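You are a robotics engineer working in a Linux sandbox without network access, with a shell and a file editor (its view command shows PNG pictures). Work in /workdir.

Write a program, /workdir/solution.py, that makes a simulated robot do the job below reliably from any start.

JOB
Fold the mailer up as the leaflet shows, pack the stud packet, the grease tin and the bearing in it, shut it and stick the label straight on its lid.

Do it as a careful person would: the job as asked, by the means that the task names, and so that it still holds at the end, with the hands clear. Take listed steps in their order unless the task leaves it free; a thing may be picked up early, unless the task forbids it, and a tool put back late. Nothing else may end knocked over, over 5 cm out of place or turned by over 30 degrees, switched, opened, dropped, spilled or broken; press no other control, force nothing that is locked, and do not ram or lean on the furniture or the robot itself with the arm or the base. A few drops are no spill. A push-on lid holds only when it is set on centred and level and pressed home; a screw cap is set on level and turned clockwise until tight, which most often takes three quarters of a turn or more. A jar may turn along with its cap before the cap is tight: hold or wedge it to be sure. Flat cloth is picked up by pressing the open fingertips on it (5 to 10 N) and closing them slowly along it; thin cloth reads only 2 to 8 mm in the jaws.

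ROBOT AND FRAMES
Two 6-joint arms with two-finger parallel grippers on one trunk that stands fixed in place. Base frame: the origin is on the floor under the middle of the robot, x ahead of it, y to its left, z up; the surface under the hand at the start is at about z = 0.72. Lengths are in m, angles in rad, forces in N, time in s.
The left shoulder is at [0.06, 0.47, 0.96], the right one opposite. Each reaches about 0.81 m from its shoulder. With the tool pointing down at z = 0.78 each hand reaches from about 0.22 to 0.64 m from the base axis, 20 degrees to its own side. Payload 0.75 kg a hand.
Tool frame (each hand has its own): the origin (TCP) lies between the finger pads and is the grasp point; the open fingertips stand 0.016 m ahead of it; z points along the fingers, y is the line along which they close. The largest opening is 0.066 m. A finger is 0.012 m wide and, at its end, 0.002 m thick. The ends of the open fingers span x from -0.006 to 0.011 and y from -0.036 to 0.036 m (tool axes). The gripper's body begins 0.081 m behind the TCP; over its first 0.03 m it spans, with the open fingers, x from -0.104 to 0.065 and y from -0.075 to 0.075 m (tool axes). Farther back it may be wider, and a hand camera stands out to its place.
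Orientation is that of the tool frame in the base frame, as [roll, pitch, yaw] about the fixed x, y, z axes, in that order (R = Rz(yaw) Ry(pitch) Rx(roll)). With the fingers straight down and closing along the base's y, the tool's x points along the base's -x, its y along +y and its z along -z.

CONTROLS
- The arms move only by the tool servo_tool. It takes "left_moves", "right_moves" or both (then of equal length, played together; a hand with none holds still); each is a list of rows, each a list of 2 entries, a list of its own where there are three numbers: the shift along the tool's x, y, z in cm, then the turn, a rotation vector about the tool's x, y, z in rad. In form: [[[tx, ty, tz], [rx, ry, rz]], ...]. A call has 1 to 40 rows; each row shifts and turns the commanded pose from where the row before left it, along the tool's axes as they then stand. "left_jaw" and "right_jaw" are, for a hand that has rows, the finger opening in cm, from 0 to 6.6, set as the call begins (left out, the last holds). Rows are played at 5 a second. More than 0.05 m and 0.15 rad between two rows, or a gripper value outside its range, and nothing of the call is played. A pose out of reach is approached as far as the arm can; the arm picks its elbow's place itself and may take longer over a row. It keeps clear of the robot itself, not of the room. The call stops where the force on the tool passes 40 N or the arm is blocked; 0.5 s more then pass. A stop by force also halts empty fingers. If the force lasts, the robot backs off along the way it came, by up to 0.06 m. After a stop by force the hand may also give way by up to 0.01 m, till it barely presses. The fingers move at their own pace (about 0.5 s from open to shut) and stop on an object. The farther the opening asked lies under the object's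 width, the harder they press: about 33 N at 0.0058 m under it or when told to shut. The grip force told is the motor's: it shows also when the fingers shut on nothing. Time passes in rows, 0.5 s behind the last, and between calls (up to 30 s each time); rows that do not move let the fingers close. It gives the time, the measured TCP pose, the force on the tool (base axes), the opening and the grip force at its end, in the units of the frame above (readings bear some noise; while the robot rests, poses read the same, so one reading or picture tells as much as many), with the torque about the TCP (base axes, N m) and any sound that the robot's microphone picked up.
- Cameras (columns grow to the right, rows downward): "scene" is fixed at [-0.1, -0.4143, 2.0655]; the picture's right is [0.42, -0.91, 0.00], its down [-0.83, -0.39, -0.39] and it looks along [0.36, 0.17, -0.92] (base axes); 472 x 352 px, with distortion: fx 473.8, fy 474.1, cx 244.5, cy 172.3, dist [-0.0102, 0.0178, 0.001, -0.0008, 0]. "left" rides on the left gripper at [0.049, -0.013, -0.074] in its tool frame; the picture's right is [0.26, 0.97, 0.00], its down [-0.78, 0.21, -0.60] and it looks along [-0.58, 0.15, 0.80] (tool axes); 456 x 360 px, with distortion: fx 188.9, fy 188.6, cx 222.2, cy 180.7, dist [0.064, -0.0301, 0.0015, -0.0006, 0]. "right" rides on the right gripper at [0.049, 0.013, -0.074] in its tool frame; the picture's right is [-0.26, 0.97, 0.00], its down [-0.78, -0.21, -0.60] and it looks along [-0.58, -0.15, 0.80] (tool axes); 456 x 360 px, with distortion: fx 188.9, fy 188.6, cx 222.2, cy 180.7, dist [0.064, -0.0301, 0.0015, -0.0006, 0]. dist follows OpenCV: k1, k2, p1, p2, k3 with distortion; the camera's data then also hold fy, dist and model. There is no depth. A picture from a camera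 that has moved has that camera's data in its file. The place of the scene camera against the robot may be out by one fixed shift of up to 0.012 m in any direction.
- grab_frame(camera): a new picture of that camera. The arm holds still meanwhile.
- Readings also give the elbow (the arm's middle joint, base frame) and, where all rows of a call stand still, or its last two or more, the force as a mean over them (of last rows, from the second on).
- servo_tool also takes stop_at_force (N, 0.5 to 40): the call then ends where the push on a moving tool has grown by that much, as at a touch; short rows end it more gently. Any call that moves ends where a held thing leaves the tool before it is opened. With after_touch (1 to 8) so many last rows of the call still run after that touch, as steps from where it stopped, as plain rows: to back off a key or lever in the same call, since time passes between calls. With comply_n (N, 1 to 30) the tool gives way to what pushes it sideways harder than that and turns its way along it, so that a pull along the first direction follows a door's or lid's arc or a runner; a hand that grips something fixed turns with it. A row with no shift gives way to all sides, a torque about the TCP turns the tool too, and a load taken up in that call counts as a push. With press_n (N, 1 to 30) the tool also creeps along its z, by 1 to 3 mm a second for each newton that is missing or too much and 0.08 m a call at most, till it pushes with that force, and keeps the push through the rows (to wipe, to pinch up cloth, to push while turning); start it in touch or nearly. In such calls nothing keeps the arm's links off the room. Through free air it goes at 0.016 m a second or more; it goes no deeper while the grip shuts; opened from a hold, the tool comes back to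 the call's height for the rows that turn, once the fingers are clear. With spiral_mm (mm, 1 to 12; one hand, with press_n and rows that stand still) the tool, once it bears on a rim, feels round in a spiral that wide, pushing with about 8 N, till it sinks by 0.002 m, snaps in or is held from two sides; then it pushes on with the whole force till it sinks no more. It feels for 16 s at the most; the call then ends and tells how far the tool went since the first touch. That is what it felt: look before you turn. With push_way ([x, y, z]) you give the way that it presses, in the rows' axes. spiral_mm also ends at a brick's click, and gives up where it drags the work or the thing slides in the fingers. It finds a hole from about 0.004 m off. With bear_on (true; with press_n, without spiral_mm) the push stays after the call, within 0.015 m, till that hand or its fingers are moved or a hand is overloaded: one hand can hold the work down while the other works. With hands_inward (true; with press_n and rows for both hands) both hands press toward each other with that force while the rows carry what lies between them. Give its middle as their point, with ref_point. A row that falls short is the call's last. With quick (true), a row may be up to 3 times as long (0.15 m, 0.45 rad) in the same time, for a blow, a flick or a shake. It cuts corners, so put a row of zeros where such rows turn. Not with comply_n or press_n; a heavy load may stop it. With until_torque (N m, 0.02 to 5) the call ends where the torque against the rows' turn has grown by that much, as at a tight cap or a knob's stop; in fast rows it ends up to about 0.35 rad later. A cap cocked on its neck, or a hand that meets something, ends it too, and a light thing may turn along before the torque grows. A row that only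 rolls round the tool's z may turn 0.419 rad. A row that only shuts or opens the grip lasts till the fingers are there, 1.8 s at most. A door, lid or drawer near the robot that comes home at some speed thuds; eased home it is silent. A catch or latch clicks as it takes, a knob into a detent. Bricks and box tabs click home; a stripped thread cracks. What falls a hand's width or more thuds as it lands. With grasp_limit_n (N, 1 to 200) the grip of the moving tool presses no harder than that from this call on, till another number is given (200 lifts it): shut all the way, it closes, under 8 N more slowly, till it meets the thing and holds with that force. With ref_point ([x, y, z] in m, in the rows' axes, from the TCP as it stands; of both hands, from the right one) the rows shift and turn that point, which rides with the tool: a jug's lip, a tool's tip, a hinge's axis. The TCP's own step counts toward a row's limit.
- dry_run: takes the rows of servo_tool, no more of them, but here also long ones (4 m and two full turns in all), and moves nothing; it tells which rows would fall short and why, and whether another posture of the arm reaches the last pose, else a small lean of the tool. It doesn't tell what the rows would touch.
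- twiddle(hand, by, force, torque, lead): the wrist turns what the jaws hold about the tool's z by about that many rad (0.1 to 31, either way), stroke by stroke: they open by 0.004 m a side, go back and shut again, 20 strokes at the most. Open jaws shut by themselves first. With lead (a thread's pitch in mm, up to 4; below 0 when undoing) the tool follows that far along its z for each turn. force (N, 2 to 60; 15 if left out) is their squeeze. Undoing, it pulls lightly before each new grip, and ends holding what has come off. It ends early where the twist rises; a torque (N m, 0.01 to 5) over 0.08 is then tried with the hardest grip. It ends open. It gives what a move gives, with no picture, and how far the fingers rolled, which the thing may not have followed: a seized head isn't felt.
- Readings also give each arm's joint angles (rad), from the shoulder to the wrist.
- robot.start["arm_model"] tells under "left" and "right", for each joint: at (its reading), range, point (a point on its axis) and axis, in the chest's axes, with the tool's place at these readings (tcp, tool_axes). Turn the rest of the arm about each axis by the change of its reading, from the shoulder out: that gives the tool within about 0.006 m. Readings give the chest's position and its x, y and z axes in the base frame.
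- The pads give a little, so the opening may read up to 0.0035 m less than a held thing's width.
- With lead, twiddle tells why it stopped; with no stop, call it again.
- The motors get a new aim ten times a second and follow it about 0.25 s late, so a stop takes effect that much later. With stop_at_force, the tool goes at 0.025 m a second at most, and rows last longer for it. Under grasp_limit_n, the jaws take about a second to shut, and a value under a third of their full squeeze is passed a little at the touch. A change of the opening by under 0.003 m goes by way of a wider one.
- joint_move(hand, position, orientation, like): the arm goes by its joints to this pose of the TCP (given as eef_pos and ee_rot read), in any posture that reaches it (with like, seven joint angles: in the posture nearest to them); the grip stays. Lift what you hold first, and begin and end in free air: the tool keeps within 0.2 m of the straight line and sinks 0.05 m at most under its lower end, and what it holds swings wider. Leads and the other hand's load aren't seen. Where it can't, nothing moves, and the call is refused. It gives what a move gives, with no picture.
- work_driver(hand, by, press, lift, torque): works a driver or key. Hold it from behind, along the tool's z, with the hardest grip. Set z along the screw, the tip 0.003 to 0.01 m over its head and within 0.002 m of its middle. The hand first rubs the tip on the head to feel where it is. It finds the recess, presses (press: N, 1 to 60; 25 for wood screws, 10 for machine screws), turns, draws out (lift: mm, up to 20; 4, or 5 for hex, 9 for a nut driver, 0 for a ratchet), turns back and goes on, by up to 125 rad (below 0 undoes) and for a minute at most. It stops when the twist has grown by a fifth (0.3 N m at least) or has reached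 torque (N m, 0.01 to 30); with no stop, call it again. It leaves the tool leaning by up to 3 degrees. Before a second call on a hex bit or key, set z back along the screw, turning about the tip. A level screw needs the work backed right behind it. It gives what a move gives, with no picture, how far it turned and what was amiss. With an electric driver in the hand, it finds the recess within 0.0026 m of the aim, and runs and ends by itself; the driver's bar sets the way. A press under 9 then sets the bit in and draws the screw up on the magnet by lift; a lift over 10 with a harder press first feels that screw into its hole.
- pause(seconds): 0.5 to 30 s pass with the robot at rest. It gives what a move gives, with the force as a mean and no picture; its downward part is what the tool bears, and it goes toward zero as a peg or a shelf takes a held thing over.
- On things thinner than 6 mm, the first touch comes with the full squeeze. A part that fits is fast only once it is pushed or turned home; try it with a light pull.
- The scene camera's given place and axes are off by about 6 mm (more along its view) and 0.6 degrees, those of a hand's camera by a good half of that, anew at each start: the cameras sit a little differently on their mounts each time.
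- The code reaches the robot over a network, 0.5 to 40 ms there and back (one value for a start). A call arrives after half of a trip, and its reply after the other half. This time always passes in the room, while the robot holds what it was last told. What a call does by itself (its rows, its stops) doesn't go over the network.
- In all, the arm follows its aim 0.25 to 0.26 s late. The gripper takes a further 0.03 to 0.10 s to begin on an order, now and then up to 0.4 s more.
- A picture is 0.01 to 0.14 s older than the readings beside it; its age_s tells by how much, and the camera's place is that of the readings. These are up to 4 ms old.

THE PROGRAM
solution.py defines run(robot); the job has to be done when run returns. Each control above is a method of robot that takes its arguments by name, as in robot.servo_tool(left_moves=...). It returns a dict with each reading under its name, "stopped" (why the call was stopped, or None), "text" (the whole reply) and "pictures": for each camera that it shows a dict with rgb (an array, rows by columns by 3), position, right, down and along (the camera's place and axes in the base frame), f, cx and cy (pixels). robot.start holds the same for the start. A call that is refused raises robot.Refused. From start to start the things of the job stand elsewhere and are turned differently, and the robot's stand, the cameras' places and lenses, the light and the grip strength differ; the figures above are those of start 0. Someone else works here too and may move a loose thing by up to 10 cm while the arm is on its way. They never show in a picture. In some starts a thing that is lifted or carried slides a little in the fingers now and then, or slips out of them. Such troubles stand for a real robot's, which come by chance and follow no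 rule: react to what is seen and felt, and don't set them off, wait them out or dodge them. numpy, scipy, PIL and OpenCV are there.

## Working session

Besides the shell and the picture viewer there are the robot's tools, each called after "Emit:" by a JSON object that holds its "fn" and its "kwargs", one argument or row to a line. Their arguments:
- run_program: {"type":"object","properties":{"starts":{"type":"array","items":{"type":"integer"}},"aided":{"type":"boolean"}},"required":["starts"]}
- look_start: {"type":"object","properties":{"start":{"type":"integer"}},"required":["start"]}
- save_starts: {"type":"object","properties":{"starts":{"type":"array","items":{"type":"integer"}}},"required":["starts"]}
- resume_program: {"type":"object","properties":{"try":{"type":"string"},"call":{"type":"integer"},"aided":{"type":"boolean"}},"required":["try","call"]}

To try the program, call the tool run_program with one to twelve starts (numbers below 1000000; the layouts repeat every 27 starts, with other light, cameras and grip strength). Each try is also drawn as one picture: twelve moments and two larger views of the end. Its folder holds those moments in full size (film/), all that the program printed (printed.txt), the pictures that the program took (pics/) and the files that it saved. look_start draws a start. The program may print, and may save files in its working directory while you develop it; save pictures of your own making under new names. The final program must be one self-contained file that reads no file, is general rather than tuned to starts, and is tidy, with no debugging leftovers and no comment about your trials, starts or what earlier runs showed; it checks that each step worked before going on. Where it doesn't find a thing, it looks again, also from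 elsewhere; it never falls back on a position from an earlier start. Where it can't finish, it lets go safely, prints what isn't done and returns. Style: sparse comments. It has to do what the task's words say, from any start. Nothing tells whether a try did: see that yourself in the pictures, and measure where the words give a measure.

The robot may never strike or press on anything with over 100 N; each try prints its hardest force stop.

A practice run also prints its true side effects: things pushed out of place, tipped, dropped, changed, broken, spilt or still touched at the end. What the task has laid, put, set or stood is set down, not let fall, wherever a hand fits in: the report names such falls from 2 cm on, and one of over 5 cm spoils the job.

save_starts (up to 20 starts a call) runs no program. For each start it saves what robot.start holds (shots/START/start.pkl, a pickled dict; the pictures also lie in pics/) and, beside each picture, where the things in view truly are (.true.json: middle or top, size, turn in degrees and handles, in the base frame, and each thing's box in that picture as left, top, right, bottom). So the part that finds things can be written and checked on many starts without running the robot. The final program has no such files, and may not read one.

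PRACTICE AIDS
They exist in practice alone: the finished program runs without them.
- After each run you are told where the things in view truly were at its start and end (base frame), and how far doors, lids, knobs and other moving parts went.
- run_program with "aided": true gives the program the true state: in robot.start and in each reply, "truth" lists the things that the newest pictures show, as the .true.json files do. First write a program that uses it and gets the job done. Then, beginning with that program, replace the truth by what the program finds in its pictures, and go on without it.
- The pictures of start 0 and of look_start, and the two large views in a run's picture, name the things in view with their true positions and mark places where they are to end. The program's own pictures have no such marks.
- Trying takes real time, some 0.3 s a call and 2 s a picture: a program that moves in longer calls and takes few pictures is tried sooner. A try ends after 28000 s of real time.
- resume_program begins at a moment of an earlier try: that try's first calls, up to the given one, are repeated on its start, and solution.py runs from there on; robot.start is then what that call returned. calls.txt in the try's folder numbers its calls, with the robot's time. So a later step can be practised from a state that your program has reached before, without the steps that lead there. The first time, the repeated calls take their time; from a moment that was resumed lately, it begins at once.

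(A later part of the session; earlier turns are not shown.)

Emit:
{"fn": "run_program", "kwargs": {
  "starts": [33,36,49,51,53,41,45,48,35,27]
}}

```text
start 33: the program ran to its end; ended at 1178 s after 645 calls; force stops 0; side effects: none; picture: runs/087_start33/film.png
truly, at the start (base frame, m): mailer middle [0.312, -0.102, 0.721], turned -86.0 degrees; stud packet middle [0.523, 0.162, 0.728], turned -160.0 degrees; mailer inside top [0.316, -0.101, 0.723], turned -86.0 degrees; grease tin middle [0.499, 0.242, 0.728], turned 135.0 degrees; bearing middle [0.362, 0.25, 0.728], turned -27.0 degrees; label middle [0.251, -0.509, 0.795], turned -72.0 degrees; mailer right back ear middle [0.401, -0.203, 0.721], turned to 0.0 degrees (shut 90.0, open 0.0); mailer right lid wing middle [0.482, -0.188, 0.721], turned to 0.0 degrees (shut 90.0, open 0.0); mailer right wall top middle [0.324, -0.254, 0.721], turned to -0.0 degrees (shut 90.0, open 0.0); mailer right inner wall middle [0.327, -0.287, 0.721], turned to -0.0 degrees (shut 90.0, open 0.0); mailer right outer wall middle [0.321, -0.22, 0.721], turned to -0.0 degrees (shut 90.0, open 0.0); mailer back wall middle [0.394, -0.095, 0.721], turned to -0.0 degrees (shut 90.0, open 0.0); leaflet middle [0.506, -0.485, 0.863], turned -88.0 degrees; mailer lid middle [0.474, -0.089, 0.721], turned to -0.0 degrees (shut 90.0, open 0.0); mailer right front ear middle [0.24, -0.215, 0.721], turned to -0.0 degrees (shut 90.0, open 0.0); mailer left inner wall middle [0.298, 0.083, 0.721], turned to -0.0 degrees (shut 90.0, open 0.0)
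truly, at the end (base frame, m): mailer middle [0.353, 0.057, 0.721], turned -87.0 degrees; label middle [0.356, 0.037, 0.782], turned -88.0 degrees; mailer right wall top middle [0.357, -0.029, 0.782], turned to 94.2 degrees (shut 90.0, open 0.0); mailer left wall top middle [0.349, 0.142, 0.783], turned to 89.0 degrees (shut 90.0, open 0.0); mailer right outer wall middle [0.357, -0.032, 0.752], turned to 89.6 degrees (shut 90.0, open 0.0); mailer right lid wing middle [0.358, -0.018, 0.758], turned to 94.8 degrees (shut 90.0, open 0.0); mailer right inner wall middle [0.357, -0.025, 0.752], turned to 85.1 degrees (shut 90.0, open 0.0); mailer left outer wall middle [0.349, 0.145, 0.752], turned to 89.5 degrees (shut 90.0, open 0.0); mailer left lid wing middle [0.351, 0.132, 0.758], turned to 93.5 degrees (shut 90.0, open 0.0); mailer left inner wall middle [0.349, 0.138, 0.753], turned to 90.3 degrees (shut 90.0, open 0.0); mailer lid middle [0.353, 0.057, 0.78], turned to 91.4 degrees (shut 90.0, open 0.0); mailer back wall middle [0.404, 0.059, 0.752], turned to 91.2 degrees (shut 90.0, open 0.0); mailer tuck flap middle [0.304, 0.054, 0.751], turned to 88.1 degrees (shut 90.0, open 0.0); mailer front wall middle [0.3, 0.054, 0.752], turned to 87.6 degrees (shut 90.0, open 0.0); spacer bush middle [0.358, 0.5, 0.731], turned -90.0 degrees; punch plate middle [0.258, 0.51, 0.746], turned -90.0 degrees
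truly, parts that move: mailer right back ear turns from 90 (shut) to 0 (open) degrees: 0 at the start, -4.2 to 155.8 on the way, 89.5 at the end; mailer right lid wing turns from 90 (shut) to 0 (open) degrees: 0 at the start, -7.3 to 172 on the way, 94.8 at the end; mailer right wall top turns from 90 (shut) to 0 (open) degrees: -0 at the start, -0.5 to 96.3 on the way, 94.2 at the end; mailer right inner wall turns from 90 (shut) to 0 (open) degrees: -0 at the start, -0 to 108.9 on the way, 85.1 at the end; mailer right outer wall turns from 90 (shut) to 0 (open) degrees: -0 at the start, -3.8 to 90.5 on the way, 89.6 at the end; mailer back wall turns from 90 (shut) to 0 (open) degrees: -0 at the start, -0.1 to 91.3 on the way, 91.2 at the end; mailer lid turns from 90 (shut) to 0 (open) degrees: -0 at the start, -3 to 91.4 on the way, 91.4 at the end; mailer right front ear turns from 90 (shut) to 0 (open) degrees: -0 at the start, -12.6 to 172 on the way, 89.6 at the end

start 36: the program ran to its end; ended at 1224 s after 670 calls; force stops 0; side effects: none; picture: runs/087_start36/film.png
truly, at the start (base frame, m): mailer middle [0.283, -0.18, 0.721], turned -84.0 degrees; stud packet middle [0.425, 0.023, 0.728], turned -99.0 degrees; mailer inside top [0.287, -0.18, 0.723], turned -84.0 degrees; grease tin middle [0.339, 0.132, 0.728], turned 145.0 degrees; bearing middle [0.504, 0.061, 0.728], turned 37.0 degrees; label middle [0.357, -0.501, 0.795], turned -96.0 degrees; mailer right back ear middle [0.374, -0.279, 0.721], turned to 0.0 degrees (shut 90.0, open 0.0); mailer right outer wall middle [0.295, -0.298, 0.721], turned to -0.0 degrees (shut 90.0, open 0.0); mailer right wall top middle [0.298, -0.332, 0.721], turned to -0.0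 degrees (shut 90.0, open 0.0); mailer right inner wall middle [0.302, -0.365, 0.721], turned to -0.0 degrees (shut 90.0, open 0.0); mailer right lid wing middle [0.455, -0.263, 0.721], turned to 0.0 degrees (shut 90.0, open 0.0); mailer back wall middle [0.365, -0.172, 0.721], turned to -0.0 degrees (shut 90.0, open 0.0); mailer right front ear middle [0.214, -0.295, 0.721], turned to -0.0 degrees (shut 90.0, open 0.0); mailer lid middle [0.445, -0.164, 0.721], turned to -0.0 degrees (shut 90.0, open 0.0); label feeder middle [0.402, -0.505, 0.757], turned -96.0 degrees; mailer front wall middle [0.202, -0.188, 0.721], turned to 0.0 degrees (shut 90.0, open 0.0)
truly, at the end (base frame, m): label middle [0.346, 0.023, 0.782], turned -94.0 degrees; mailer right wall top middle [0.342, -0.04, 0.783], turned to 90.4 degrees (shut 90.0, open 0.0); mailer left wall top middle [0.352, 0.13, 0.782], turned to 91.2 degrees (shut 90.0, open 0.0); mailer right outer wall middle [0.342, -0.044, 0.752], turned to 89.5 degrees (shut 90.0, open 0.0); mailer right lid wing middle [0.344, -0.03, 0.758], turned to 94.4 degrees (shut 90.0, open 0.0); mailer right inner wall middle [0.342, -0.036, 0.753], turned to 88.9 degrees (shut 90.0, open 0.0); mailer right front ear middle [0.311, -0.038, 0.752], turned to 89.7 degrees (shut 90.0, open 0.0); mailer left lid wing middle [0.353, 0.12, 0.758], turned to 94.5 degrees (shut 90.0, open 0.0); mailer left inner wall middle [0.352, 0.126, 0.753], turned to 88.1 degrees (shut 90.0, open 0.0); mailer lid middle [0.347, 0.045, 0.78], turned to 91.4 degrees (shut 90.0, open 0.0); mailer back wall middle [0.398, 0.042, 0.752], turned to 91.2 degrees (shut 90.0, open 0.0); spacer bush middle [0.308, 0.4, 0.731], turned -90.0 degrees; mailer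 tuck flap middle [0.298, 0.048, 0.751], turned to 88.1 degrees (shut 90.0, open 0.0); mailer front wall middle [0.294, 0.048, 0.752], turned to 86.0 degrees (shut 90.0, open 0.0); spacer bush middle [0.308, 0.47, 0.731], turned -90.0 degrees; punch plate middle [0.208, 0.41, 0.746], turned -90.0 degrees
truly, parts that move: mailer right back ear turns from 90 (shut) to 0 (open) degrees: 0 at the start, -5 to 157.3 on the way, 89.5 at the end; mailer right outer wall turns from 90 (shut) to 0 (open) degrees: -0 at the start, -3 to 90.4 on the way, 89.5 at the end; mailer right wall top turns from 90 (shut) to 0 (open) degrees: -0 at the start, -0.6 to 98.3 on the way, 90.4 at the end; mailer right inner wall turns from 90 (shut) to 0 (open) degrees: -0 at the start, -0 to 109 on the way, 88.9 at the end; mailer right lid wing turns from 90 (shut) to 0 (open) degrees: 0 at the start, -5.6 to 172 on the way, 94.4 at the end; mailer back wall turns from 90 (shut) to 0 (open) degrees: -0 at the start, -0 to 91.3 on the way, 91.2 at the end; mailer right front ear turns from 90 (shut) to 0 (open) degrees: -0 at the start, -14.8 to 172 on the way, 89.7 at the end; mailer lid turns from 90 (shut) to 0 (open) degrees: -0 at the start, -2.8 to 91.5 on the way, 91.4 at the end

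start 49: the program ran to its end; ended at 1199 s after 656 calls; force stops 0; side effects: none; picture: runs/087_start49/film.png
truly, at the start (base frame, m): mailer middle [0.319, -0.09, 0.721], turned -89.0 degrees; stud packet middle [0.438, 0.133, 0.728], turned 145.0 degrees; mailer inside top [0.323, -0.09, 0.723], turned -89.0 degrees; grease tin middle [0.585, 0.159, 0.728], turned -128.0 degrees; bearing middle [0.259, 0.166, 0.728], turned 17.0 degrees; label middle [0.275, -0.468, 0.795], turned -79.0 degrees; mailer left inner wall middle [0.315, 0.096, 0.721], turned to -0.0 degrees (shut 90.0, open 0.0); mailer left wall top middle [0.316, 0.063, 0.721], turned to -0.0 degrees (shut 90.0, open 0.0); mailer left outer wall middle [0.317, 0.029, 0.721], turned to -0.0 degrees (shut 90.0, open 0.0); mailer left back ear middle [0.397, 0.019, 0.721], turned to 0.0 degrees (shut 90.0, open 0.0); mailer left front ear middle [0.236, 0.016, 0.721], turned to -0.0 degrees (shut 90.0, open 0.0); mailer left lid wing middle [0.479, 0.012, 0.721], turned to 0.0 degrees (shut 90.0, open 0.0); mailer right back ear middle [0.402, -0.196, 0.721], turned to 0.0 degrees (shut 90.0, open 0.0); mailer right outer wall middle [0.322, -0.209, 0.721], turned to -0.0 degrees (shut 90.0, open 0.0); mailer right wall top middle [0.322, -0.243, 0.721], turned to -0.0 degrees (shut 90.0, open 0.0); mailer right inner wall middle [0.323, -0.276, 0.721], turned to -0.0 degrees (shut 90.0, open 0.0)
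truly, at the end (base frame, m): mailer middle [0.351, 0.056, 0.721], turned -89.0 degrees; label middle [0.353, 0.035, 0.782], turned -90.0 degrees; mailer right wall top middle [0.353, -0.029, 0.783], turned to 87.5 degrees (shut 90.0, open 0.0); mailer left wall top middle [0.35, 0.141, 0.783], turned to 87.8 degrees (shut 90.0, open 0.0); mailer right outer wall middle [0.353, -0.033, 0.752], turned to 89.5 degrees (shut 90.0, open 0.0); mailer right lid wing middle [0.354, -0.02, 0.758], turned to 93.6 degrees (shut 90.0, open 0.0); mailer right inner wall middle [0.353, -0.025, 0.753], turned to 91.8 degrees (shut 90.0, open 0.0); mailer left outer wall middle [0.35, 0.145, 0.752], turned to 89.5 degrees (shut 90.0, open 0.0); mailer left lid wing middle [0.351, 0.131, 0.758], turned to 94.5 degrees (shut 90.0, open 0.0); mailer left inner wall middle [0.35, 0.137, 0.753], turned to 91.5 degrees (shut 90.0, open 0.0); mailer lid middle [0.352, 0.056, 0.78], turned to 91.5 degrees (shut 90.0, open 0.0); mailer back wall middle [0.402, 0.057, 0.752], turned to 91.2 degrees (shut 90.0, open 0.0); mailer tuck flap middle [0.302, 0.055, 0.751], turned to 88.1 degrees (shut 90.0, open 0.0); mailer front wall middle [0.299, 0.055, 0.752], turned to 88.4 degrees (shut 90.0, open 0.0); spacer bush middle [0.358, 0.5, 0.731], turned -90.0 degrees; punch plate middle [0.258, 0.51, 0.746], turned -90.0 degrees
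truly, parts that move: mailer left inner wall turns from 90 (shut) to 0 (open) degrees: -0 at the start, -0 to 111.6 on the way, 91.5 at the end; mailer left wall top turns from 90 (shut) to 0 (open) degrees: -0 at the start, -0.6 to 91.8 on the way, 87.8 at the end; mailer left outer wall turns from 90 (shut) to 0 (open) degrees: -0 at the start, -0.1 to 91.1 on the way, 89.5 at the end; mailer left back ear turns from 90 (shut) to 0 (open) degrees: 0 at the start, -4.6 to 159.2 on the way, 89.5 at the end; mailer left front ear turns from 90 (shut) to 0 (open) degrees: -0 at the start, -10.7 to 172 on the way, 89.4 at the end; mailer left lid wing turns from 90 (shut) to 0 (open) degrees: 0 at the start, -15.9 to 172 on the way, 94.5 at the end; mailer right back ear turns from 90 (shut) to 0 (open) degrees: 0 at the start, -4.6 to 161.3 on the way, 89.5 at the end; mailer right outer wall turns from 90 (shut) to 0 (open) degrees: -0 at the start, -4.4 to 90.5 on the way, 89.5 at the end

start 51: the program ran to its end; ended at 1321 s after 733 calls; force stops 0; side effects: none; picture: runs/087_start51/film.png
truly, at the start (base frame, m): mailer middle [0.319, -0.187, 0.721], turned -89.0 degrees; stud packet middle [0.252, 0.126, 0.728], turned -154.0 degrees; mailer inside top [0.323, -0.187, 0.723], turned -89.0 degrees; grease tin middle [0.348, 0.083, 0.728], turned 125.0 degrees; bearing middle [0.57, 0.077, 0.728], turned 94.0 degrees; label middle [0.221, -0.482, 0.795], turned -93.0 degrees; mailer left inner wall middle [0.316, -0.001, 0.721], turned to -0.0 degrees (shut 90.0, open 0.0); mailer left wall top middle [0.317, -0.034, 0.721], turned to -0.0 degrees (shut 90.0, open 0.0); mailer left outer wall middle [0.317, -0.068, 0.721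], turned to -0.0 degrees (shut 90.0, open 0.0); mailer left back ear middle [0.398, -0.078, 0.721], turned to 0.0 degrees (shut 90.0, open 0.0); leaflet middle [0.52, -0.549, 0.863], turned -88.0 degrees; mailer right back ear middle [0.401, -0.293, 0.721], turned to 0.0 degrees (shut 90.0, open 0.0); mailer right inner wall middle [0.321, -0.372, 0.721], turned to -0.0 degrees (shut 90.0, open 0.0); mailer right wall top middle [0.321, -0.34, 0.721], turned to -0.0 degrees (shut 90.0, open 0.0); mailer right outer wall middle [0.32, -0.306, 0.721], turned to -0.0 degrees (shut 90.0, open 0.0); label feeder middle [0.266, -0.485, 0.757], turned -93.0 degrees
truly, at the end (base frame, m): label middle [0.351, 0.039, 0.782], turned -88.0 degrees; mailer right wall top middle [0.351, -0.025, 0.782], turned to 94.8 degrees (shut 90.0, open 0.0); mailer left wall top middle [0.345, 0.146, 0.783], turned to 86.1 degrees (shut 90.0, open 0.0); mailer right outer wall middle [0.351, -0.028, 0.752], turned to 89.6 degrees (shut 90.0, open 0.0); mailer right lid wing middle [0.354, -0.014, 0.758], turned to 95.0 degrees (shut 90.0, open 0.0); mailer right inner wall middle [0.351, -0.021, 0.752], turned to 84.5 degrees (shut 90.0, open 0.0); mailer left outer wall middle [0.345, 0.149, 0.752], turned to 89.6 degrees (shut 90.0, open 0.0); mailer left lid wing middle [0.349, 0.136, 0.758], turned to 94.3 degrees (shut 90.0, open 0.0); mailer left inner wall middle [0.345, 0.142, 0.753], turned to 93.2 degrees (shut 90.0, open 0.0); staking punch middle [0.443, 0.386, 0.757], turned -90.0 degrees; mailer lid middle [0.351, 0.061, 0.78], turned to 93.4 degrees (shut 90.0, open 0.0); mailer back wall middle [0.4, 0.062, 0.752], turned to 89.3 degrees (shut 90.0, open 0.0); mailer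 tuck flap middle [0.3, 0.059, 0.751], turned to 86.0 degrees (shut 90.0, open 0.0); mailer front wall middle [0.297, 0.059, 0.752], turned to 90.6 degrees (shut 90.0, open 0.0); spacer bush middle [0.358, 0.45, 0.731], turned -90.0 degrees; punch plate middle [0.258, 0.46, 0.746], turned -90.0 degrees
truly, parts that move: mailer left inner wall turns from 90 (shut) to 0 (open) degrees: -0 at the start, -0 to 114.6 on the way, 93.2 at the end; mailer left wall top turns from 90 (shut) to 0 (open) degrees: -0 at the start, -1 to 91.3 on the way, 86.1 at the end; mailer left outer wall turns from 90 (shut) to 0 (open) degrees: -0 at the start, -0.1 to 90.7 on the way, 89.6 at the end; mailer left back ear turns from 90 (shut) to 0 (open) degrees: 0 at the start, -4.3 to 162.7 on the way, 89.4 at the end; mailer right back ear turns from 90 (shut) to 0 (open) degrees: 0 at the start, -4.3 to 159.8 on the way, 89.4 at the end; mailer right inner wall turns from 90 (shut) to 0 (open) degrees: -0 at the start, -0 to 104.7 on the way, 84.5 at the end; mailer right wall top turns from 90 (shut) to 0 (open) degrees: -0 at the start, -1 to 98.4 on the way, 94.8 at the end; mailer right outer wall turns from 90 (shut) to 0 (open) degrees: -0 at the start, -3.4 to 90.5 on the way, 89.6 at the end

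start 53: the program ran to its end; ended at 1171 s after 635 calls; force stops 0; side effects: none; picture: runs/087_start53/film.png
truly, at the start (base frame, m): mailer middle [0.263, -0.113, 0.721], turned -96.0 degrees; stud packet middle [0.523, 0.064, 0.728], turned -93.0 degrees; mailer inside top [0.267, -0.113, 0.723], turned -96.0 degrees; grease tin middle [0.322, 0.217, 0.728], turned -59.0 degrees; bearing middle [0.452, 0.058, 0.728], turned 53.0 degrees; label middle [0.287, -0.48, 0.795], turned -115.0 degrees; mailer left inner wall middle [0.282, 0.072, 0.721], turned to -0.0 degrees (shut 90.0, open 0.0); mailer left back ear middle [0.354, -0.014, 0.721], turned to 0.0 degrees (shut 90.0, open 0.0); mailer left lid wing middle [0.435, -0.031, 0.721], turned to 0.0 degrees (shut 90.0, open 0.0); mailer left wall top middle [0.279, 0.039, 0.721], turned to -0.0 degrees (shut 90.0, open 0.0); mailer left outer wall middle [0.275, 0.006, 0.721], turned to -0.0 degrees (shut 90.0, open 0.0); mailer right lid wing middle [0.414, -0.228, 0.721], turned to 0.0 degrees (shut 90.0, open 0.0); leaflet middle [0.573, -0.496, 0.863], turned -102.0 degrees; mailer right back ear middle [0.332, -0.228, 0.721], turned to 0.0 degrees (shut 90.0, open 0.0); mailer back wall middle [0.345, -0.121, 0.721], turned to -0.0 degrees (shut 90.0, open 0.0); mailer left front ear middle [0.194, 0.003, 0.721], turned to -0.0 degrees (shut 90.0, open 0.0)
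truly, at the end (base frame, m): label middle [0.35, 0.022, 0.782], turned -90.0 degrees; mailer right wall top middle [0.349, -0.043, 0.782], turned to 94.5 degrees (shut 90.0, open 0.0); mailer left wall top middle [0.349, 0.127, 0.783], turned to 88.1 degrees (shut 90.0, open 0.0); mailer right outer wall middle [0.349, -0.046, 0.752], turned to 89.6 degrees (shut 90.0, open 0.0); mailer right lid wing middle [0.35, -0.033, 0.758], turned to 94.5 degrees (shut 90.0, open 0.0); mailer right inner wall middle [0.349, -0.039, 0.752], turned to 84.8 degrees (shut 90.0, open 0.0); mailer left lid wing middle [0.351, 0.117, 0.758], turned to 94.6 degrees (shut 90.0, open 0.0); mailer left inner wall middle [0.349, 0.124, 0.753], turned to 91.3 degrees (shut 90.0, open 0.0); mailer lid middle [0.349, 0.042, 0.78], turned to 91.5 degrees (shut 90.0, open 0.0); mailer back wall middle [0.4, 0.042, 0.752], turned to 91.2 degrees (shut 90.0, open 0.0); staking punch middle [0.443, 0.436, 0.757], turned -90.0 degrees; mailer tuck flap middle [0.3, 0.042, 0.751], turned to 88.1 degrees (shut 90.0, open 0.0); mailer front wall middle [0.297, 0.042, 0.752], turned to 89.2 degrees (shut 90.0, open 0.0); spacer bush middle [0.358, 0.5, 0.731], turned -90.0 degrees; punch plate middle [0.258, 0.51, 0.746], turned -90.0 degrees; spacer bush middle [0.358, 0.57, 0.731], turned -90.0 degrees
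truly, parts that move: mailer left inner wall turns from 90 (shut) to 0 (open) degrees: -0 at the start, -0 to 112.5 on the way, 91.3 at the end; mailer left back ear turns from 90 (shut) to 0 (open) degrees: 0 at the start, -5.3 to 162.8 on the way, 89.5 at the end; mailer left lid wing turns from 90 (shut) to 0 (open) degrees: 0 at the start, -15.8 to 172 on the way, 94.6 at the end; mailer left wall top turns from 90 (shut) to 0 (open) degrees: -0 at the start, -0.6 to 91.4 on the way, 88.1 at the end; mailer left outer wall turns from 90 (shut) to 0 (open) degrees: -0 at the start, -0.1 to 90.6 on the way, 89.5 at the end; mailer right lid wing turns from 90 (shut) to 0 (open) degrees: 0 at the start, -5.8 to 172 on the way, 94.5 at the end; mailer right back ear turns from 90 (shut) to 0 (open) degrees: 0 at the start, -5.3 to 161 on the way, 89.5 at the end; mailer back wall turns from 90 (shut) to 0 (open) degrees: -0 at the start, -0.1 to 91.3 on the way, 91.2 at the end

start 41: the program ran to its end; ended at 1297 s after 726 calls; force stops 0; side effects: none; picture: runs/087_start41/film.png
truly, at the start (base frame, m): mailer middle [0.318, -0.216, 0.721], turned -79.0 degrees; stud packet middle [0.334, 0.094, 0.728], turned 142.0 degrees; mailer inside top [0.322, -0.216, 0.723], turned -79.0 degrees; bearing middle [0.427, 0.039, 0.728], turned 144.0 degrees; mailer right back ear middle [0.418, -0.306, 0.721], turned to 0.0 degrees (shut 90.0, open 0.0); mailer right lid wing middle [0.497, -0.282, 0.721], turned to 0.0 degrees (shut 90.0, open 0.0); mailer left inner wall middle [0.282, -0.034, 0.721], turned to -0.0 degrees (shut 90.0, open 0.0); mailer right outer wall middle [0.341, -0.333, 0.721], turned to -0.0 degrees (shut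 90.0, open 0.0); mailer right wall top middle [0.348, -0.366, 0.721], turned to -0.0 degrees (shut 90.0, open 0.0); leaflet middle [0.535, -0.544, 0.863], turned -89.0 degrees; mailer right inner wall middle [0.354, -0.399, 0.721], turned to -0.0 degrees (shut 90.0, open 0.0); mailer left wall top middle [0.288, -0.067, 0.721], turned to -0.0 degrees (shut 90.0, open 0.0); mailer back wall middle [0.399, -0.201, 0.721], turned to -0.0 degrees (shut 90.0, open 0.0); mailer lid middle [0.477, -0.185, 0.721], turned to -0.0 degrees (shut 90.0, open 0.0); mailer left back ear middle [0.376, -0.095, 0.721], turned to 0.0 degrees (shut 90.0, open 0.0); mailer left outer wall middle [0.295, -0.1, 0.721], turned to -0.0 degrees (shut 90.0, open 0.0)
truly, at the end (base frame, m): mailer middle [0.346, 0.046, 0.721], turned -88.0 degrees; label middle [0.348, 0.026, 0.782], turned -89.0 degrees; mailer right wall top middle [0.348, -0.039, 0.783], turned to 87.7 degrees (shut 90.0, open 0.0); mailer left wall top middle [0.344, 0.131, 0.783], turned to 86.6 degrees (shut 90.0, open 0.0); mailer right outer wall middle [0.348, -0.042, 0.752], turned to 89.5 degrees (shut 90.0, open 0.0); mailer right lid wing middle [0.351, -0.029, 0.758], turned to 93.6 degrees (shut 90.0, open 0.0); mailer right inner wall middle [0.348, -0.035, 0.753], turned to 91.6 degrees (shut 90.0, open 0.0); mailer left outer wall middle [0.344, 0.135, 0.752], turned to 89.5 degrees (shut 90.0, open 0.0); mailer left lid wing middle [0.347, 0.121, 0.758], turned to 94.8 degrees (shut 90.0, open 0.0); mailer left inner wall middle [0.344, 0.127, 0.753], turned to 92.7 degrees (shut 90.0, open 0.0); mailer lid middle [0.348, 0.046, 0.78], turned to 92.7 degrees (shut 90.0, open 0.0); mailer back wall middle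 [0.397, 0.047, 0.752], turned to 90.0 degrees (shut 90.0, open 0.0); mailer tuck flap middle [0.298, 0.045, 0.751], turned to 86.8 degrees (shut 90.0, open 0.0); mailer front wall middle [0.295, 0.045, 0.752], turned to 90.2 degrees (shut 90.0, open 0.0); spacer bush middle [0.358, 0.45, 0.731], turned -90.0 degrees; punch plate middle [0.258, 0.46, 0.746], turned -90.0 degrees
truly, parts that move: mailer right back ear turns from 90 (shut) to 0 (open) degrees: 0 at the start, -5.3 to 159.1 on the way, 89.4 at the end; mailer right lid wing turns from 90 (shut) to 0 (open) degrees: 0 at the start, -11 to 172 on the way, 93.6 at the end; mailer left inner wall turns from 90 (shut) to 0 (open) degrees: -0 at the start, -0 to 110.5 on the way, 92.7 at the end; mailer right outer wall turns from 90 (shut) to 0 (open) degrees: -0 at the start, -5.6 to 90.4 on the way, 89.5 at the end; mailer right wall top turns from 90 (shut) to 0 (open) degrees: -0 at the start, -1 to 98.3 on the way, 87.7 at the end; mailer right inner wall turns from 90 (shut) to 0 (open) degrees: -0 at the start, -0 to 107.7 on the way, 91.6 at the end; mailer left wall top turns from 90 (shut) to 0 (open) degrees: -0 at the start, -0.3 to 90.9 on the way, 86.6 at the end; mailer back wall turns from 90 (shut) to 0 (open) degrees: -0 at the start, -0 to 91.3 on the way, 90 at the end

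start 45: the program ran to its end; ended at 1306 s after 720 calls; force stops 0; side effects: none; picture: runs/087_start45/film.png
truly, at the start (base frame, m): mailer middle [0.274, -0.11, 0.721], turned -110.0 degrees; stud packet middle [0.51, 0.053, 0.728], turned 8.0 degrees; mailer inside top [0.278, -0.112, 0.723], turned -110.0 degrees; grease tin middle [0.42, 0.308, 0.728], turned -88.0 degrees; bearing middle [0.242, 0.115, 0.728], turned 168.0 degrees; label middle [0.233, -0.448, 0.795], turned -99.0 degrees; mailer left inner wall middle [0.339, 0.064, 0.721], turned to -0.0 degrees (shut 90.0, open 0.0); mailer left wall top middle [0.328, 0.033, 0.721], turned to -0.0 degrees (shut 90.0, open 0.0); mailer right lid wing middle [0.392, -0.26, 0.721], turned to 0.0 degrees (shut 90.0, open 0.0); mailer left outer wall middle [0.316, 0.001, 0.721], turned to -0.0 degrees (shut 90.0, open 0.0); mailer left back ear middle [0.387, -0.038, 0.721], turned to 0.0 degrees (shut 90.0, open 0.0); mailer tuck flap middle [0.498, -0.194, 0.721], turned to -0.0 degrees (shut 90.0, open 0.0); leaflet middle [0.599, -0.511, 0.863], turned -85.0 degrees; mailer lid middle [0.427, -0.167, 0.721], turned to -0.0 degrees (shut 90.0, open 0.0); mailer left lid wing middle [0.461, -0.074, 0.721], turned to 0.0 degrees (shut 90.0, open 0.0); mailer right back ear middle [0.312, -0.239, 0.721], turned to 0.0 degrees (shut 90.0, open 0.0)
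truly, at the end (base frame, m): label middle [0.353, 0.024, 0.782], turned 94.0 degrees; mailer right wall top middle [0.358, -0.038, 0.782], turned to 91.1 degrees (shut 90.0, open 0.0); mailer left wall top middle [0.348, 0.132, 0.782], turned to 91.8 degrees (shut 90.0, open 0.0); mailer right outer wall middle [0.359, -0.042, 0.752], turned to 89.5 degrees (shut 90.0, open 0.0); mailer right lid wing middle [0.359, -0.029, 0.758], turned to 92.8 degrees (shut 90.0, open 0.0); mailer right inner wall middle [0.358, -0.035, 0.753], turned to 88.2 degrees (shut 90.0, open 0.0); mailer left lid wing middle [0.35, 0.122, 0.758], turned to 94.8 degrees (shut 90.0, open 0.0); mailer left inner wall middle [0.348, 0.128, 0.753], turned to 87.5 degrees (shut 90.0, open 0.0); mailer lid middle [0.354, 0.047, 0.78], turned to 91.6 degrees (shut 90.0, open 0.0); mailer back wall middle [0.404, 0.05, 0.752], turned to 91.0 degrees (shut 90.0, open 0.0); mailer tuck flap middle [0.304, 0.044, 0.751], turned to 87.9 degrees (shut 90.0, open 0.0); mailer front wall middle [0.301, 0.043, 0.752], turned to 89.1 degrees (shut 90.0, open 0.0); spacer bush middle [0.358, 0.5, 0.731], turned -90.0 degrees; staking punch middle [0.443, 0.528, 0.757], turned -90.0 degrees; punch plate middle [0.258, 0.51, 0.746], turned -90.0 degrees; label feeder middle [0.278, -0.457, 0.757], turned -98.0 degrees
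truly, parts that move: mailer left inner wall turns from 90 (shut) to 0 (open) degrees: -0 at the start, -0 to 108.8 on the way, 87.5 at the end; mailer left wall top turns from 90 (shut) to 0 (open) degrees: -0 at the start, -0.5 to 98.6 on the way, 91.8 at the end; mailer right lid wing turns from 90 (shut) to 0 (open) degrees: 0 at the start, -4.3 to 172 on the way, 92.8 at the end; mailer left outer wall turns from 90 (shut) to 0 (open) degrees: -0 at the start, -0.1 to 90.5 on the way, 89.5 at the end; mailer left back ear turns from 90 (shut) to 0 (open) degrees: 0 at the start, -4.6 to 161.2 on the way, 89.5 at the end; mailer tuck flap turns from 90 (shut) to 0 (open) degrees: -0 at the start, -0 to 121.2 on the way, 87.9 at the end; mailer lid turns from 90 (shut) to 0 (open) degrees: -0 at the start, -3 to 91.7 on the way, 91.6 at the end; mailer left lid wing turns from 90 (shut) to 0 (open) degrees: 0 at the start, -15.3 to 172 on the way, 94.8 at the end

start 48: the program ran to its end; ended at 1174 s after 647 calls; force stops 0; side effects: none; picture: runs/087_start48/film.png
truly, at the start (base frame, m): mailer middle [0.258, -0.075, 0.721], turned -103.0 degrees; stud packet middle [0.277, 0.275, 0.728], turned 90.0 degrees; mailer inside top [0.262, -0.076, 0.723], turned -103.0 degrees; grease tin middle [0.48, 0.131, 0.728], turned 3.0 degrees; bearing middle [0.392, 0.319, 0.728], turned 155.0 degrees; label middle [0.228, -0.466, 0.795], turned -53.0 degrees; mailer left inner wall middle [0.3, 0.106, 0.721], turned to -0.0 degrees (shut 90.0, open 0.0); mailer left wall top middle [0.292, 0.073, 0.721], turned to -0.0 degrees (shut 90.0, open 0.0); mailer right back ear middle [0.312, -0.198, 0.721], turned to 0.0 degrees (shut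 90.0, open 0.0); mailer back wall middle [0.338, -0.094, 0.721], turned to -0.0 degrees (shut 90.0, open 0.0); mailer right lid wing middle [0.393, -0.209, 0.721], turned to 0.0 degrees (shut 90.0, open 0.0); mailer right outer wall middle [0.231, -0.191, 0.721], turned to -0.0 degrees (shut 90.0, open 0.0); mailer lid middle [0.416, -0.112, 0.721], turned to -0.0 degrees (shut 90.0, open 0.0); mailer left outer wall middle [0.285, 0.04, 0.721], turned to -0.0 degrees (shut 90.0, open 0.0); mailer left back ear middle [0.36, 0.011, 0.721], turned to 0.0 degrees (shut 90.0, open 0.0); mailer right wall top middle [0.223, -0.224, 0.721], turned to -0.0 degrees (shut 90.0, open 0.0)
truly, at the end (base frame, m): label middle [0.354, 0.04, 0.782], turned -87.0 degrees; mailer right wall top middle [0.353, -0.024, 0.783], turned to 86.4 degrees (shut 90.0, open 0.0); mailer left wall top middle [0.342, 0.147, 0.783], turned to 87.6 degrees (shut 90.0, open 0.0); mailer right outer wall middle [0.353, -0.027, 0.752], turned to 89.6 degrees (shut 90.0, open 0.0); mailer right lid wing middle [0.353, -0.014, 0.758], turned to 93.3 degrees (shut 90.0, open 0.0); mailer right inner wall middle [0.352, -0.02, 0.753], turned to 92.9 degrees (shut 90.0, open 0.0); mailer left outer wall middle [0.341, 0.15, 0.752], turned to 89.5 degrees (shut 90.0, open 0.0); mailer left lid wing middle [0.344, 0.137, 0.758], turned to 93.4 degrees (shut 90.0, open 0.0); mailer left inner wall middle [0.342, 0.143, 0.753], turned to 91.8 degrees (shut 90.0, open 0.0); mailer lid middle [0.347, 0.062, 0.78], turned to 91.4 degrees (shut 90.0, open 0.0); mailer back wall middle [0.398, 0.065, 0.752], turned to 91.2 degrees (shut 90.0, open 0.0); mailer tuck flap middle [0.298, 0.058, 0.751], turned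 to 88.2 degrees (shut 90.0, open 0.0); mailer front wall middle [0.295, 0.058, 0.752], turned to 89.1 degrees (shut 90.0, open 0.0); spacer bush middle [0.308, 0.55, 0.731], turned -90.0 degrees; label feeder middle [0.264, -0.439, 0.757], turned -54.0 degrees; leaflet middle [0.549, -0.475, 0.863], turned -88.0 degrees
truly, parts that move: mailer left inner wall turns from 90 (shut) to 0 (open) degrees: -0 at the start, -0 to 115 on the way, 91.8 at the end; mailer left wall top turns from 90 (shut) to 0 (open) degrees: -0 at the start, -0.5 to 90.5 on the way, 87.6 at the end; mailer right back ear turns from 90 (shut) to 0 (open) degrees: 0 at the start, -4.2 to 160.9 on the way, 89.5 at the end; mailer back wall turns from 90 (shut) to 0 (open) degrees: -0 at the start, -0.1 to 91.3 on the way, 91.2 at the end; mailer right lid wing turns from 90 (shut) to 0 (open) degrees: 0 at the start, -6.9 to 172 on the way, 93.3 at the end; mailer right outer wall turns from 90 (shut) to 0 (open) degrees: -0 at the start, -4.2 to 90.4 on the way, 89.6 at the end; mailer lid turns from 90 (shut) to 0 (open) degrees: -0 at the start, -3.1 to 91.5 on the way, 91.4 at the end; mailer left outer wall turns from 90 (shut) to 0 (open) degrees: -0 at the start, -0.1 to 90.6 on the way, 89.5 at the end

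start 35: the program ran to its end; ended at 1176 s after 649 calls; force stops 0; side effects: none; picture: runs/087_start35/film.png
truly, at the start (base frame, m): mailer middle [0.261, -0.126, 0.721], turned -96.0 degrees; stud packet middle [0.537, 0.092, 0.728], turned -168.0 degrees; mailer inside top [0.265, -0.127, 0.723], turned -96.0 degrees; grease tin middle [0.477, 0.227, 0.728], turned -127.0 degrees; bearing middle [0.232, 0.26, 0.728], turned 16.0 degrees; label middle [0.352, -0.443, 0.795], turned -72.0 degrees; mailer back wall middle [0.342, -0.135, 0.721], turned to -0.0 degrees (shut 90.0, open 0.0); mailer right back ear middle [0.329, -0.242, 0.721], turned to 0.0 degrees (shut 90.0, open 0.0); mailer right lid wing middle [0.412, -0.242, 0.721], turned to 0.0 degrees (shut 90.0, open 0.0); mailer lid middle [0.422, -0.144, 0.721], turned to -0.0 degrees (shut 90.0, open 0.0); mailer left inner wall middle [0.28, 0.058, 0.721], turned to -0.0 degrees (shut 90.0, open 0.0); mailer left wall top middle [0.277, 0.026, 0.721], turned to -0.0 degrees (shut 90.0, open 0.0); mailer right outer wall middle [0.248, -0.245, 0.721], turned to -0.0 degrees (shut 90.0, open 0.0); mailer tuck flap middle [0.498, -0.152, 0.721], turned to -0.0 degrees (shut 90.0, open 0.0); mailer left outer wall middle [0.273, -0.008, 0.721], turned to -0.0 degrees (shut 90.0, open 0.0); mailer right wall top middle [0.244, -0.278, 0.721], turned to -0.0 degrees (shut 90.0, open 0.0)
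truly, at the end (base frame, m): mailer middle [0.349, 0.053, 0.721], turned -89.0 degrees; label middle [0.351, 0.031, 0.782], turned -90.0 degrees; mailer right wall top middle [0.351, -0.032, 0.782], turned to 94.5 degrees (shut 90.0, open 0.0); mailer left wall top middle [0.348, 0.138, 0.783], turned to 89.3 degrees (shut 90.0, open 0.0); mailer right outer wall middle [0.351, -0.036, 0.752], turned to 89.6 degrees (shut 90.0, open 0.0); mailer right lid wing middle [0.352, -0.022, 0.758], turned to 94.6 degrees (shut 90.0, open 0.0); mailer right inner wall middle [0.351, -0.029, 0.752], turned to 84.8 degrees (shut 90.0, open 0.0); mailer left outer wall middle [0.348, 0.141, 0.752], turned to 89.5 degrees (shut 90.0, open 0.0); mailer left lid wing middle [0.35, 0.128, 0.758], turned to 93.3 degrees (shut 90.0, open 0.0); mailer left inner wall middle [0.348, 0.134, 0.753], turned to 90.0 degrees (shut 90.0, open 0.0); mailer lid middle [0.35, 0.053, 0.78], turned to 91.4 degrees (shut 90.0, open 0.0); mailer back wall middle [0.4, 0.054, 0.752], turned to 91.3 degrees (shut 90.0, open 0.0); mailer tuck flap middle [0.3, 0.052, 0.751], turned to 88.1 degrees (shut 90.0, open 0.0); mailer front wall middle [0.297, 0.052, 0.752], turned to 87.8 degrees (shut 90.0, open 0.0); spacer bush middle [0.358, 0.5, 0.731], turned -90.0 degrees; label feeder middle [0.395, -0.429, 0.757], turned -73.0 degrees
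truly, parts that move: mailer back wall turns from 90 (shut) to 0 (open) degrees: -0 at the start, -0.1 to 91.3 on the way, 91.3 at the end; mailer right back ear turns from 90 (shut) to 0 (open) degrees: 0 at the start, -3.5 to 155.5 on the way, 89.5 at the end; mailer right lid wing turns from 90 (shut) to 0 (open) degrees: 0 at the start, -6.5 to 172 on the way, 94.6 at the end; mailer lid turns from 90 (shut) to 0 (open) degrees: -0 at the start, -3.1 to 91.4 on the way, 91.4 at the end; mailer left inner wall turns from 90 (shut) to 0 (open) degrees: -0 at the start, -0 to 107.8 on the way, 90 at the end; mailer left wall top turns from 90 (shut) to 0 (open) degrees: -0 at the start, -1.3 to 92.9 on the way, 89.3 at the end; mailer right outer wall turns from 90 (shut) to 0 (open) degrees: -0 at the start, -1.8 to 90.5 on the way, 89.6 at the end; mailer tuck flap turns from 90 (shut) to 0 (open) degrees: -0 at the start, -0 to 122.4 on the way, 88.1 at the end

start 27: the program ran to its end; ended at 1212 s after 665 calls; force stops 0; side effects: none; picture: runs/087_start27/film.png
truly, at the start (base frame, m): mailer middle [0.301, -0.114, 0.721], turned -81.0 degrees; stud packet middle [0.33, 0.173, 0.728], turned -118.0 degrees; mailer inside top [0.305, -0.114, 0.723], turned -81.0 degrees; grease tin middle [0.597, 0.024, 0.728], turned -102.0 degrees; bearing middle [0.418, 0.061, 0.728], turned 3.0 degrees; label middle [0.34, -0.428, 0.795], turned -114.0 degrees; mailer left back ear middle [0.363, 0.005, 0.721], turned to 0.0 degrees (shut 90.0, open 0.0); mailer left wall top middle [0.276, 0.036, 0.721], turned to -0.0 degrees (shut 90.0, open 0.0); mailer left inner wall middle [0.27, 0.069, 0.721], turned to -0.0 degrees (shut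 90.0, open 0.0); mailer left outer wall middle [0.281, 0.003, 0.721], turned to -0.0 degrees (shut 90.0, open 0.0); mailer left lid wing middle [0.445, 0.01, 0.721], turned to 0.0 degrees (shut 90.0, open 0.0); label feeder middle [0.381, -0.447, 0.757], turned -114.0 degrees; leaflet middle [0.583, -0.492, 0.863], turned -88.0 degrees; mailer right back ear middle [0.398, -0.207, 0.721], turned to 0.0 degrees (shut 90.0, open 0.0); mailer right lid wing middle [0.478, -0.186, 0.721], turned to 0.0 degrees (shut 90.0, open 0.0); mailer right inner wall middle [0.332, -0.298, 0.721], turned to -0.0 degrees (shut 90.0, open 0.0)
truly, at the end (base frame, m): label middle [0.351, 0.033, 0.782], turned -90.0 degrees; mailer right wall top middle [0.35, -0.031, 0.782], turned to 91.0 degrees (shut 90.0, open 0.0); mailer left wall top middle [0.347, 0.14, 0.782], turned to 91.7 degrees (shut 90.0, open 0.0); mailer right outer wall middle [0.35, -0.034, 0.752], turned to 89.5 degrees (shut 90.0, open 0.0); mailer right lid wing middle [0.352, -0.021, 0.758], turned to 94.5 degrees (shut 90.0, open 0.0); mailer right inner wall middle [0.35, -0.027, 0.753], turned to 88.4 degrees (shut 90.0, open 0.0); mailer left lid wing middle [0.349, 0.13, 0.758], turned to 94.4 degrees (shut 90.0, open 0.0); mailer left inner wall middle [0.347, 0.136, 0.753], turned to 87.6 degrees (shut 90.0, open 0.0); mailer right front ear middle [0.318, -0.031, 0.753], turned to 89.4 degrees (shut 90.0, open 0.0); mailer lid middle [0.349, 0.054, 0.78], turned to 91.9 degrees (shut 90.0, open 0.0); mailer back wall middle [0.4, 0.055, 0.752], turned to 90.8 degrees (shut 90.0, open 0.0); mailer tuck flap middle [0.3, 0.053, 0.751], turned to 87.5 degrees (shut 90.0, open 0.0); mailer front wall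 middle [0.294, 0.053, 0.752], turned to 84.1 degrees (shut 90.0, open 0.0); spacer bush middle [0.358, 0.5, 0.731], turned -90.0 degrees; punch plate middle [0.258, 0.51, 0.746], turned -90.0 degrees; label feeder middle [0.381, -0.446, 0.757], turned -115.0 degrees
truly, parts that move: mailer left back ear turns from 90 (shut) to 0 (open) degrees: 0 at the start, -4.4 to 162.7 on the way, 89.5 at the end; mailer left wall top turns from 90 (shut) to 0 (open) degrees: -0 at the start, -0.7 to 95.5 on the way, 91.7 at the end; mailer left inner wall turns from 90 (shut) to 0 (open) degrees: -0 at the start, -0 to 105.6 on the way, 87.6 at the end; mailer left outer wall turns from 90 (shut) to 0 (open) degrees: -0 at the start, -0.1 to 90.7 on the way, 89.5 at the end; mailer left lid wing turns from 90 (shut) to 0 (open) degrees: 0 at the start, -14.7 to 172 on the way, 94.4 at the end; mailer right back ear turns from 90 (shut) to 0 (open) degrees: 0 at the start, -4.4 to 159.3 on the way, 89.5 at the end; mailer right lid wing turns from 90 (shut) to 0 (open) degrees: 0 at the start, -8.6 to 172 on the way, 94.5 at the end; mailer right inner wall turns from 90 (shut) to 0 (open) degrees: -0 at the start, -0 to 105.4 on the way, 88.4 at the end
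```

```bash
cd /workdir; for d in runs/087_*; do echo "$d: $(cat $d/printed.txt | head -c 300)"; done; ls runs/087_start27 runs/087_start27/film; cp solution.py old/solution_087.py
```

```text
runs/087_start27: 
runs/087_start33: 
runs/087_start35: 
runs/087_start36: 
runs/087_start41: 
runs/087_start45: 
runs/087_start48: 
runs/087_start49: 
runs/087_start51: 
runs/087_start53: 
runs/087_start27:
calls.txt
film
film.png
pics
printed.txt
solution.py

runs/087_start27/film:
00_0s.png
01_46s.png
02_82s.png
03_137s.png
04_195s.png
05_285s.png
06_409s.png
07_574s.png
08_746s.png
09_926s.png
10_1085s.png
11_1212s.png
```

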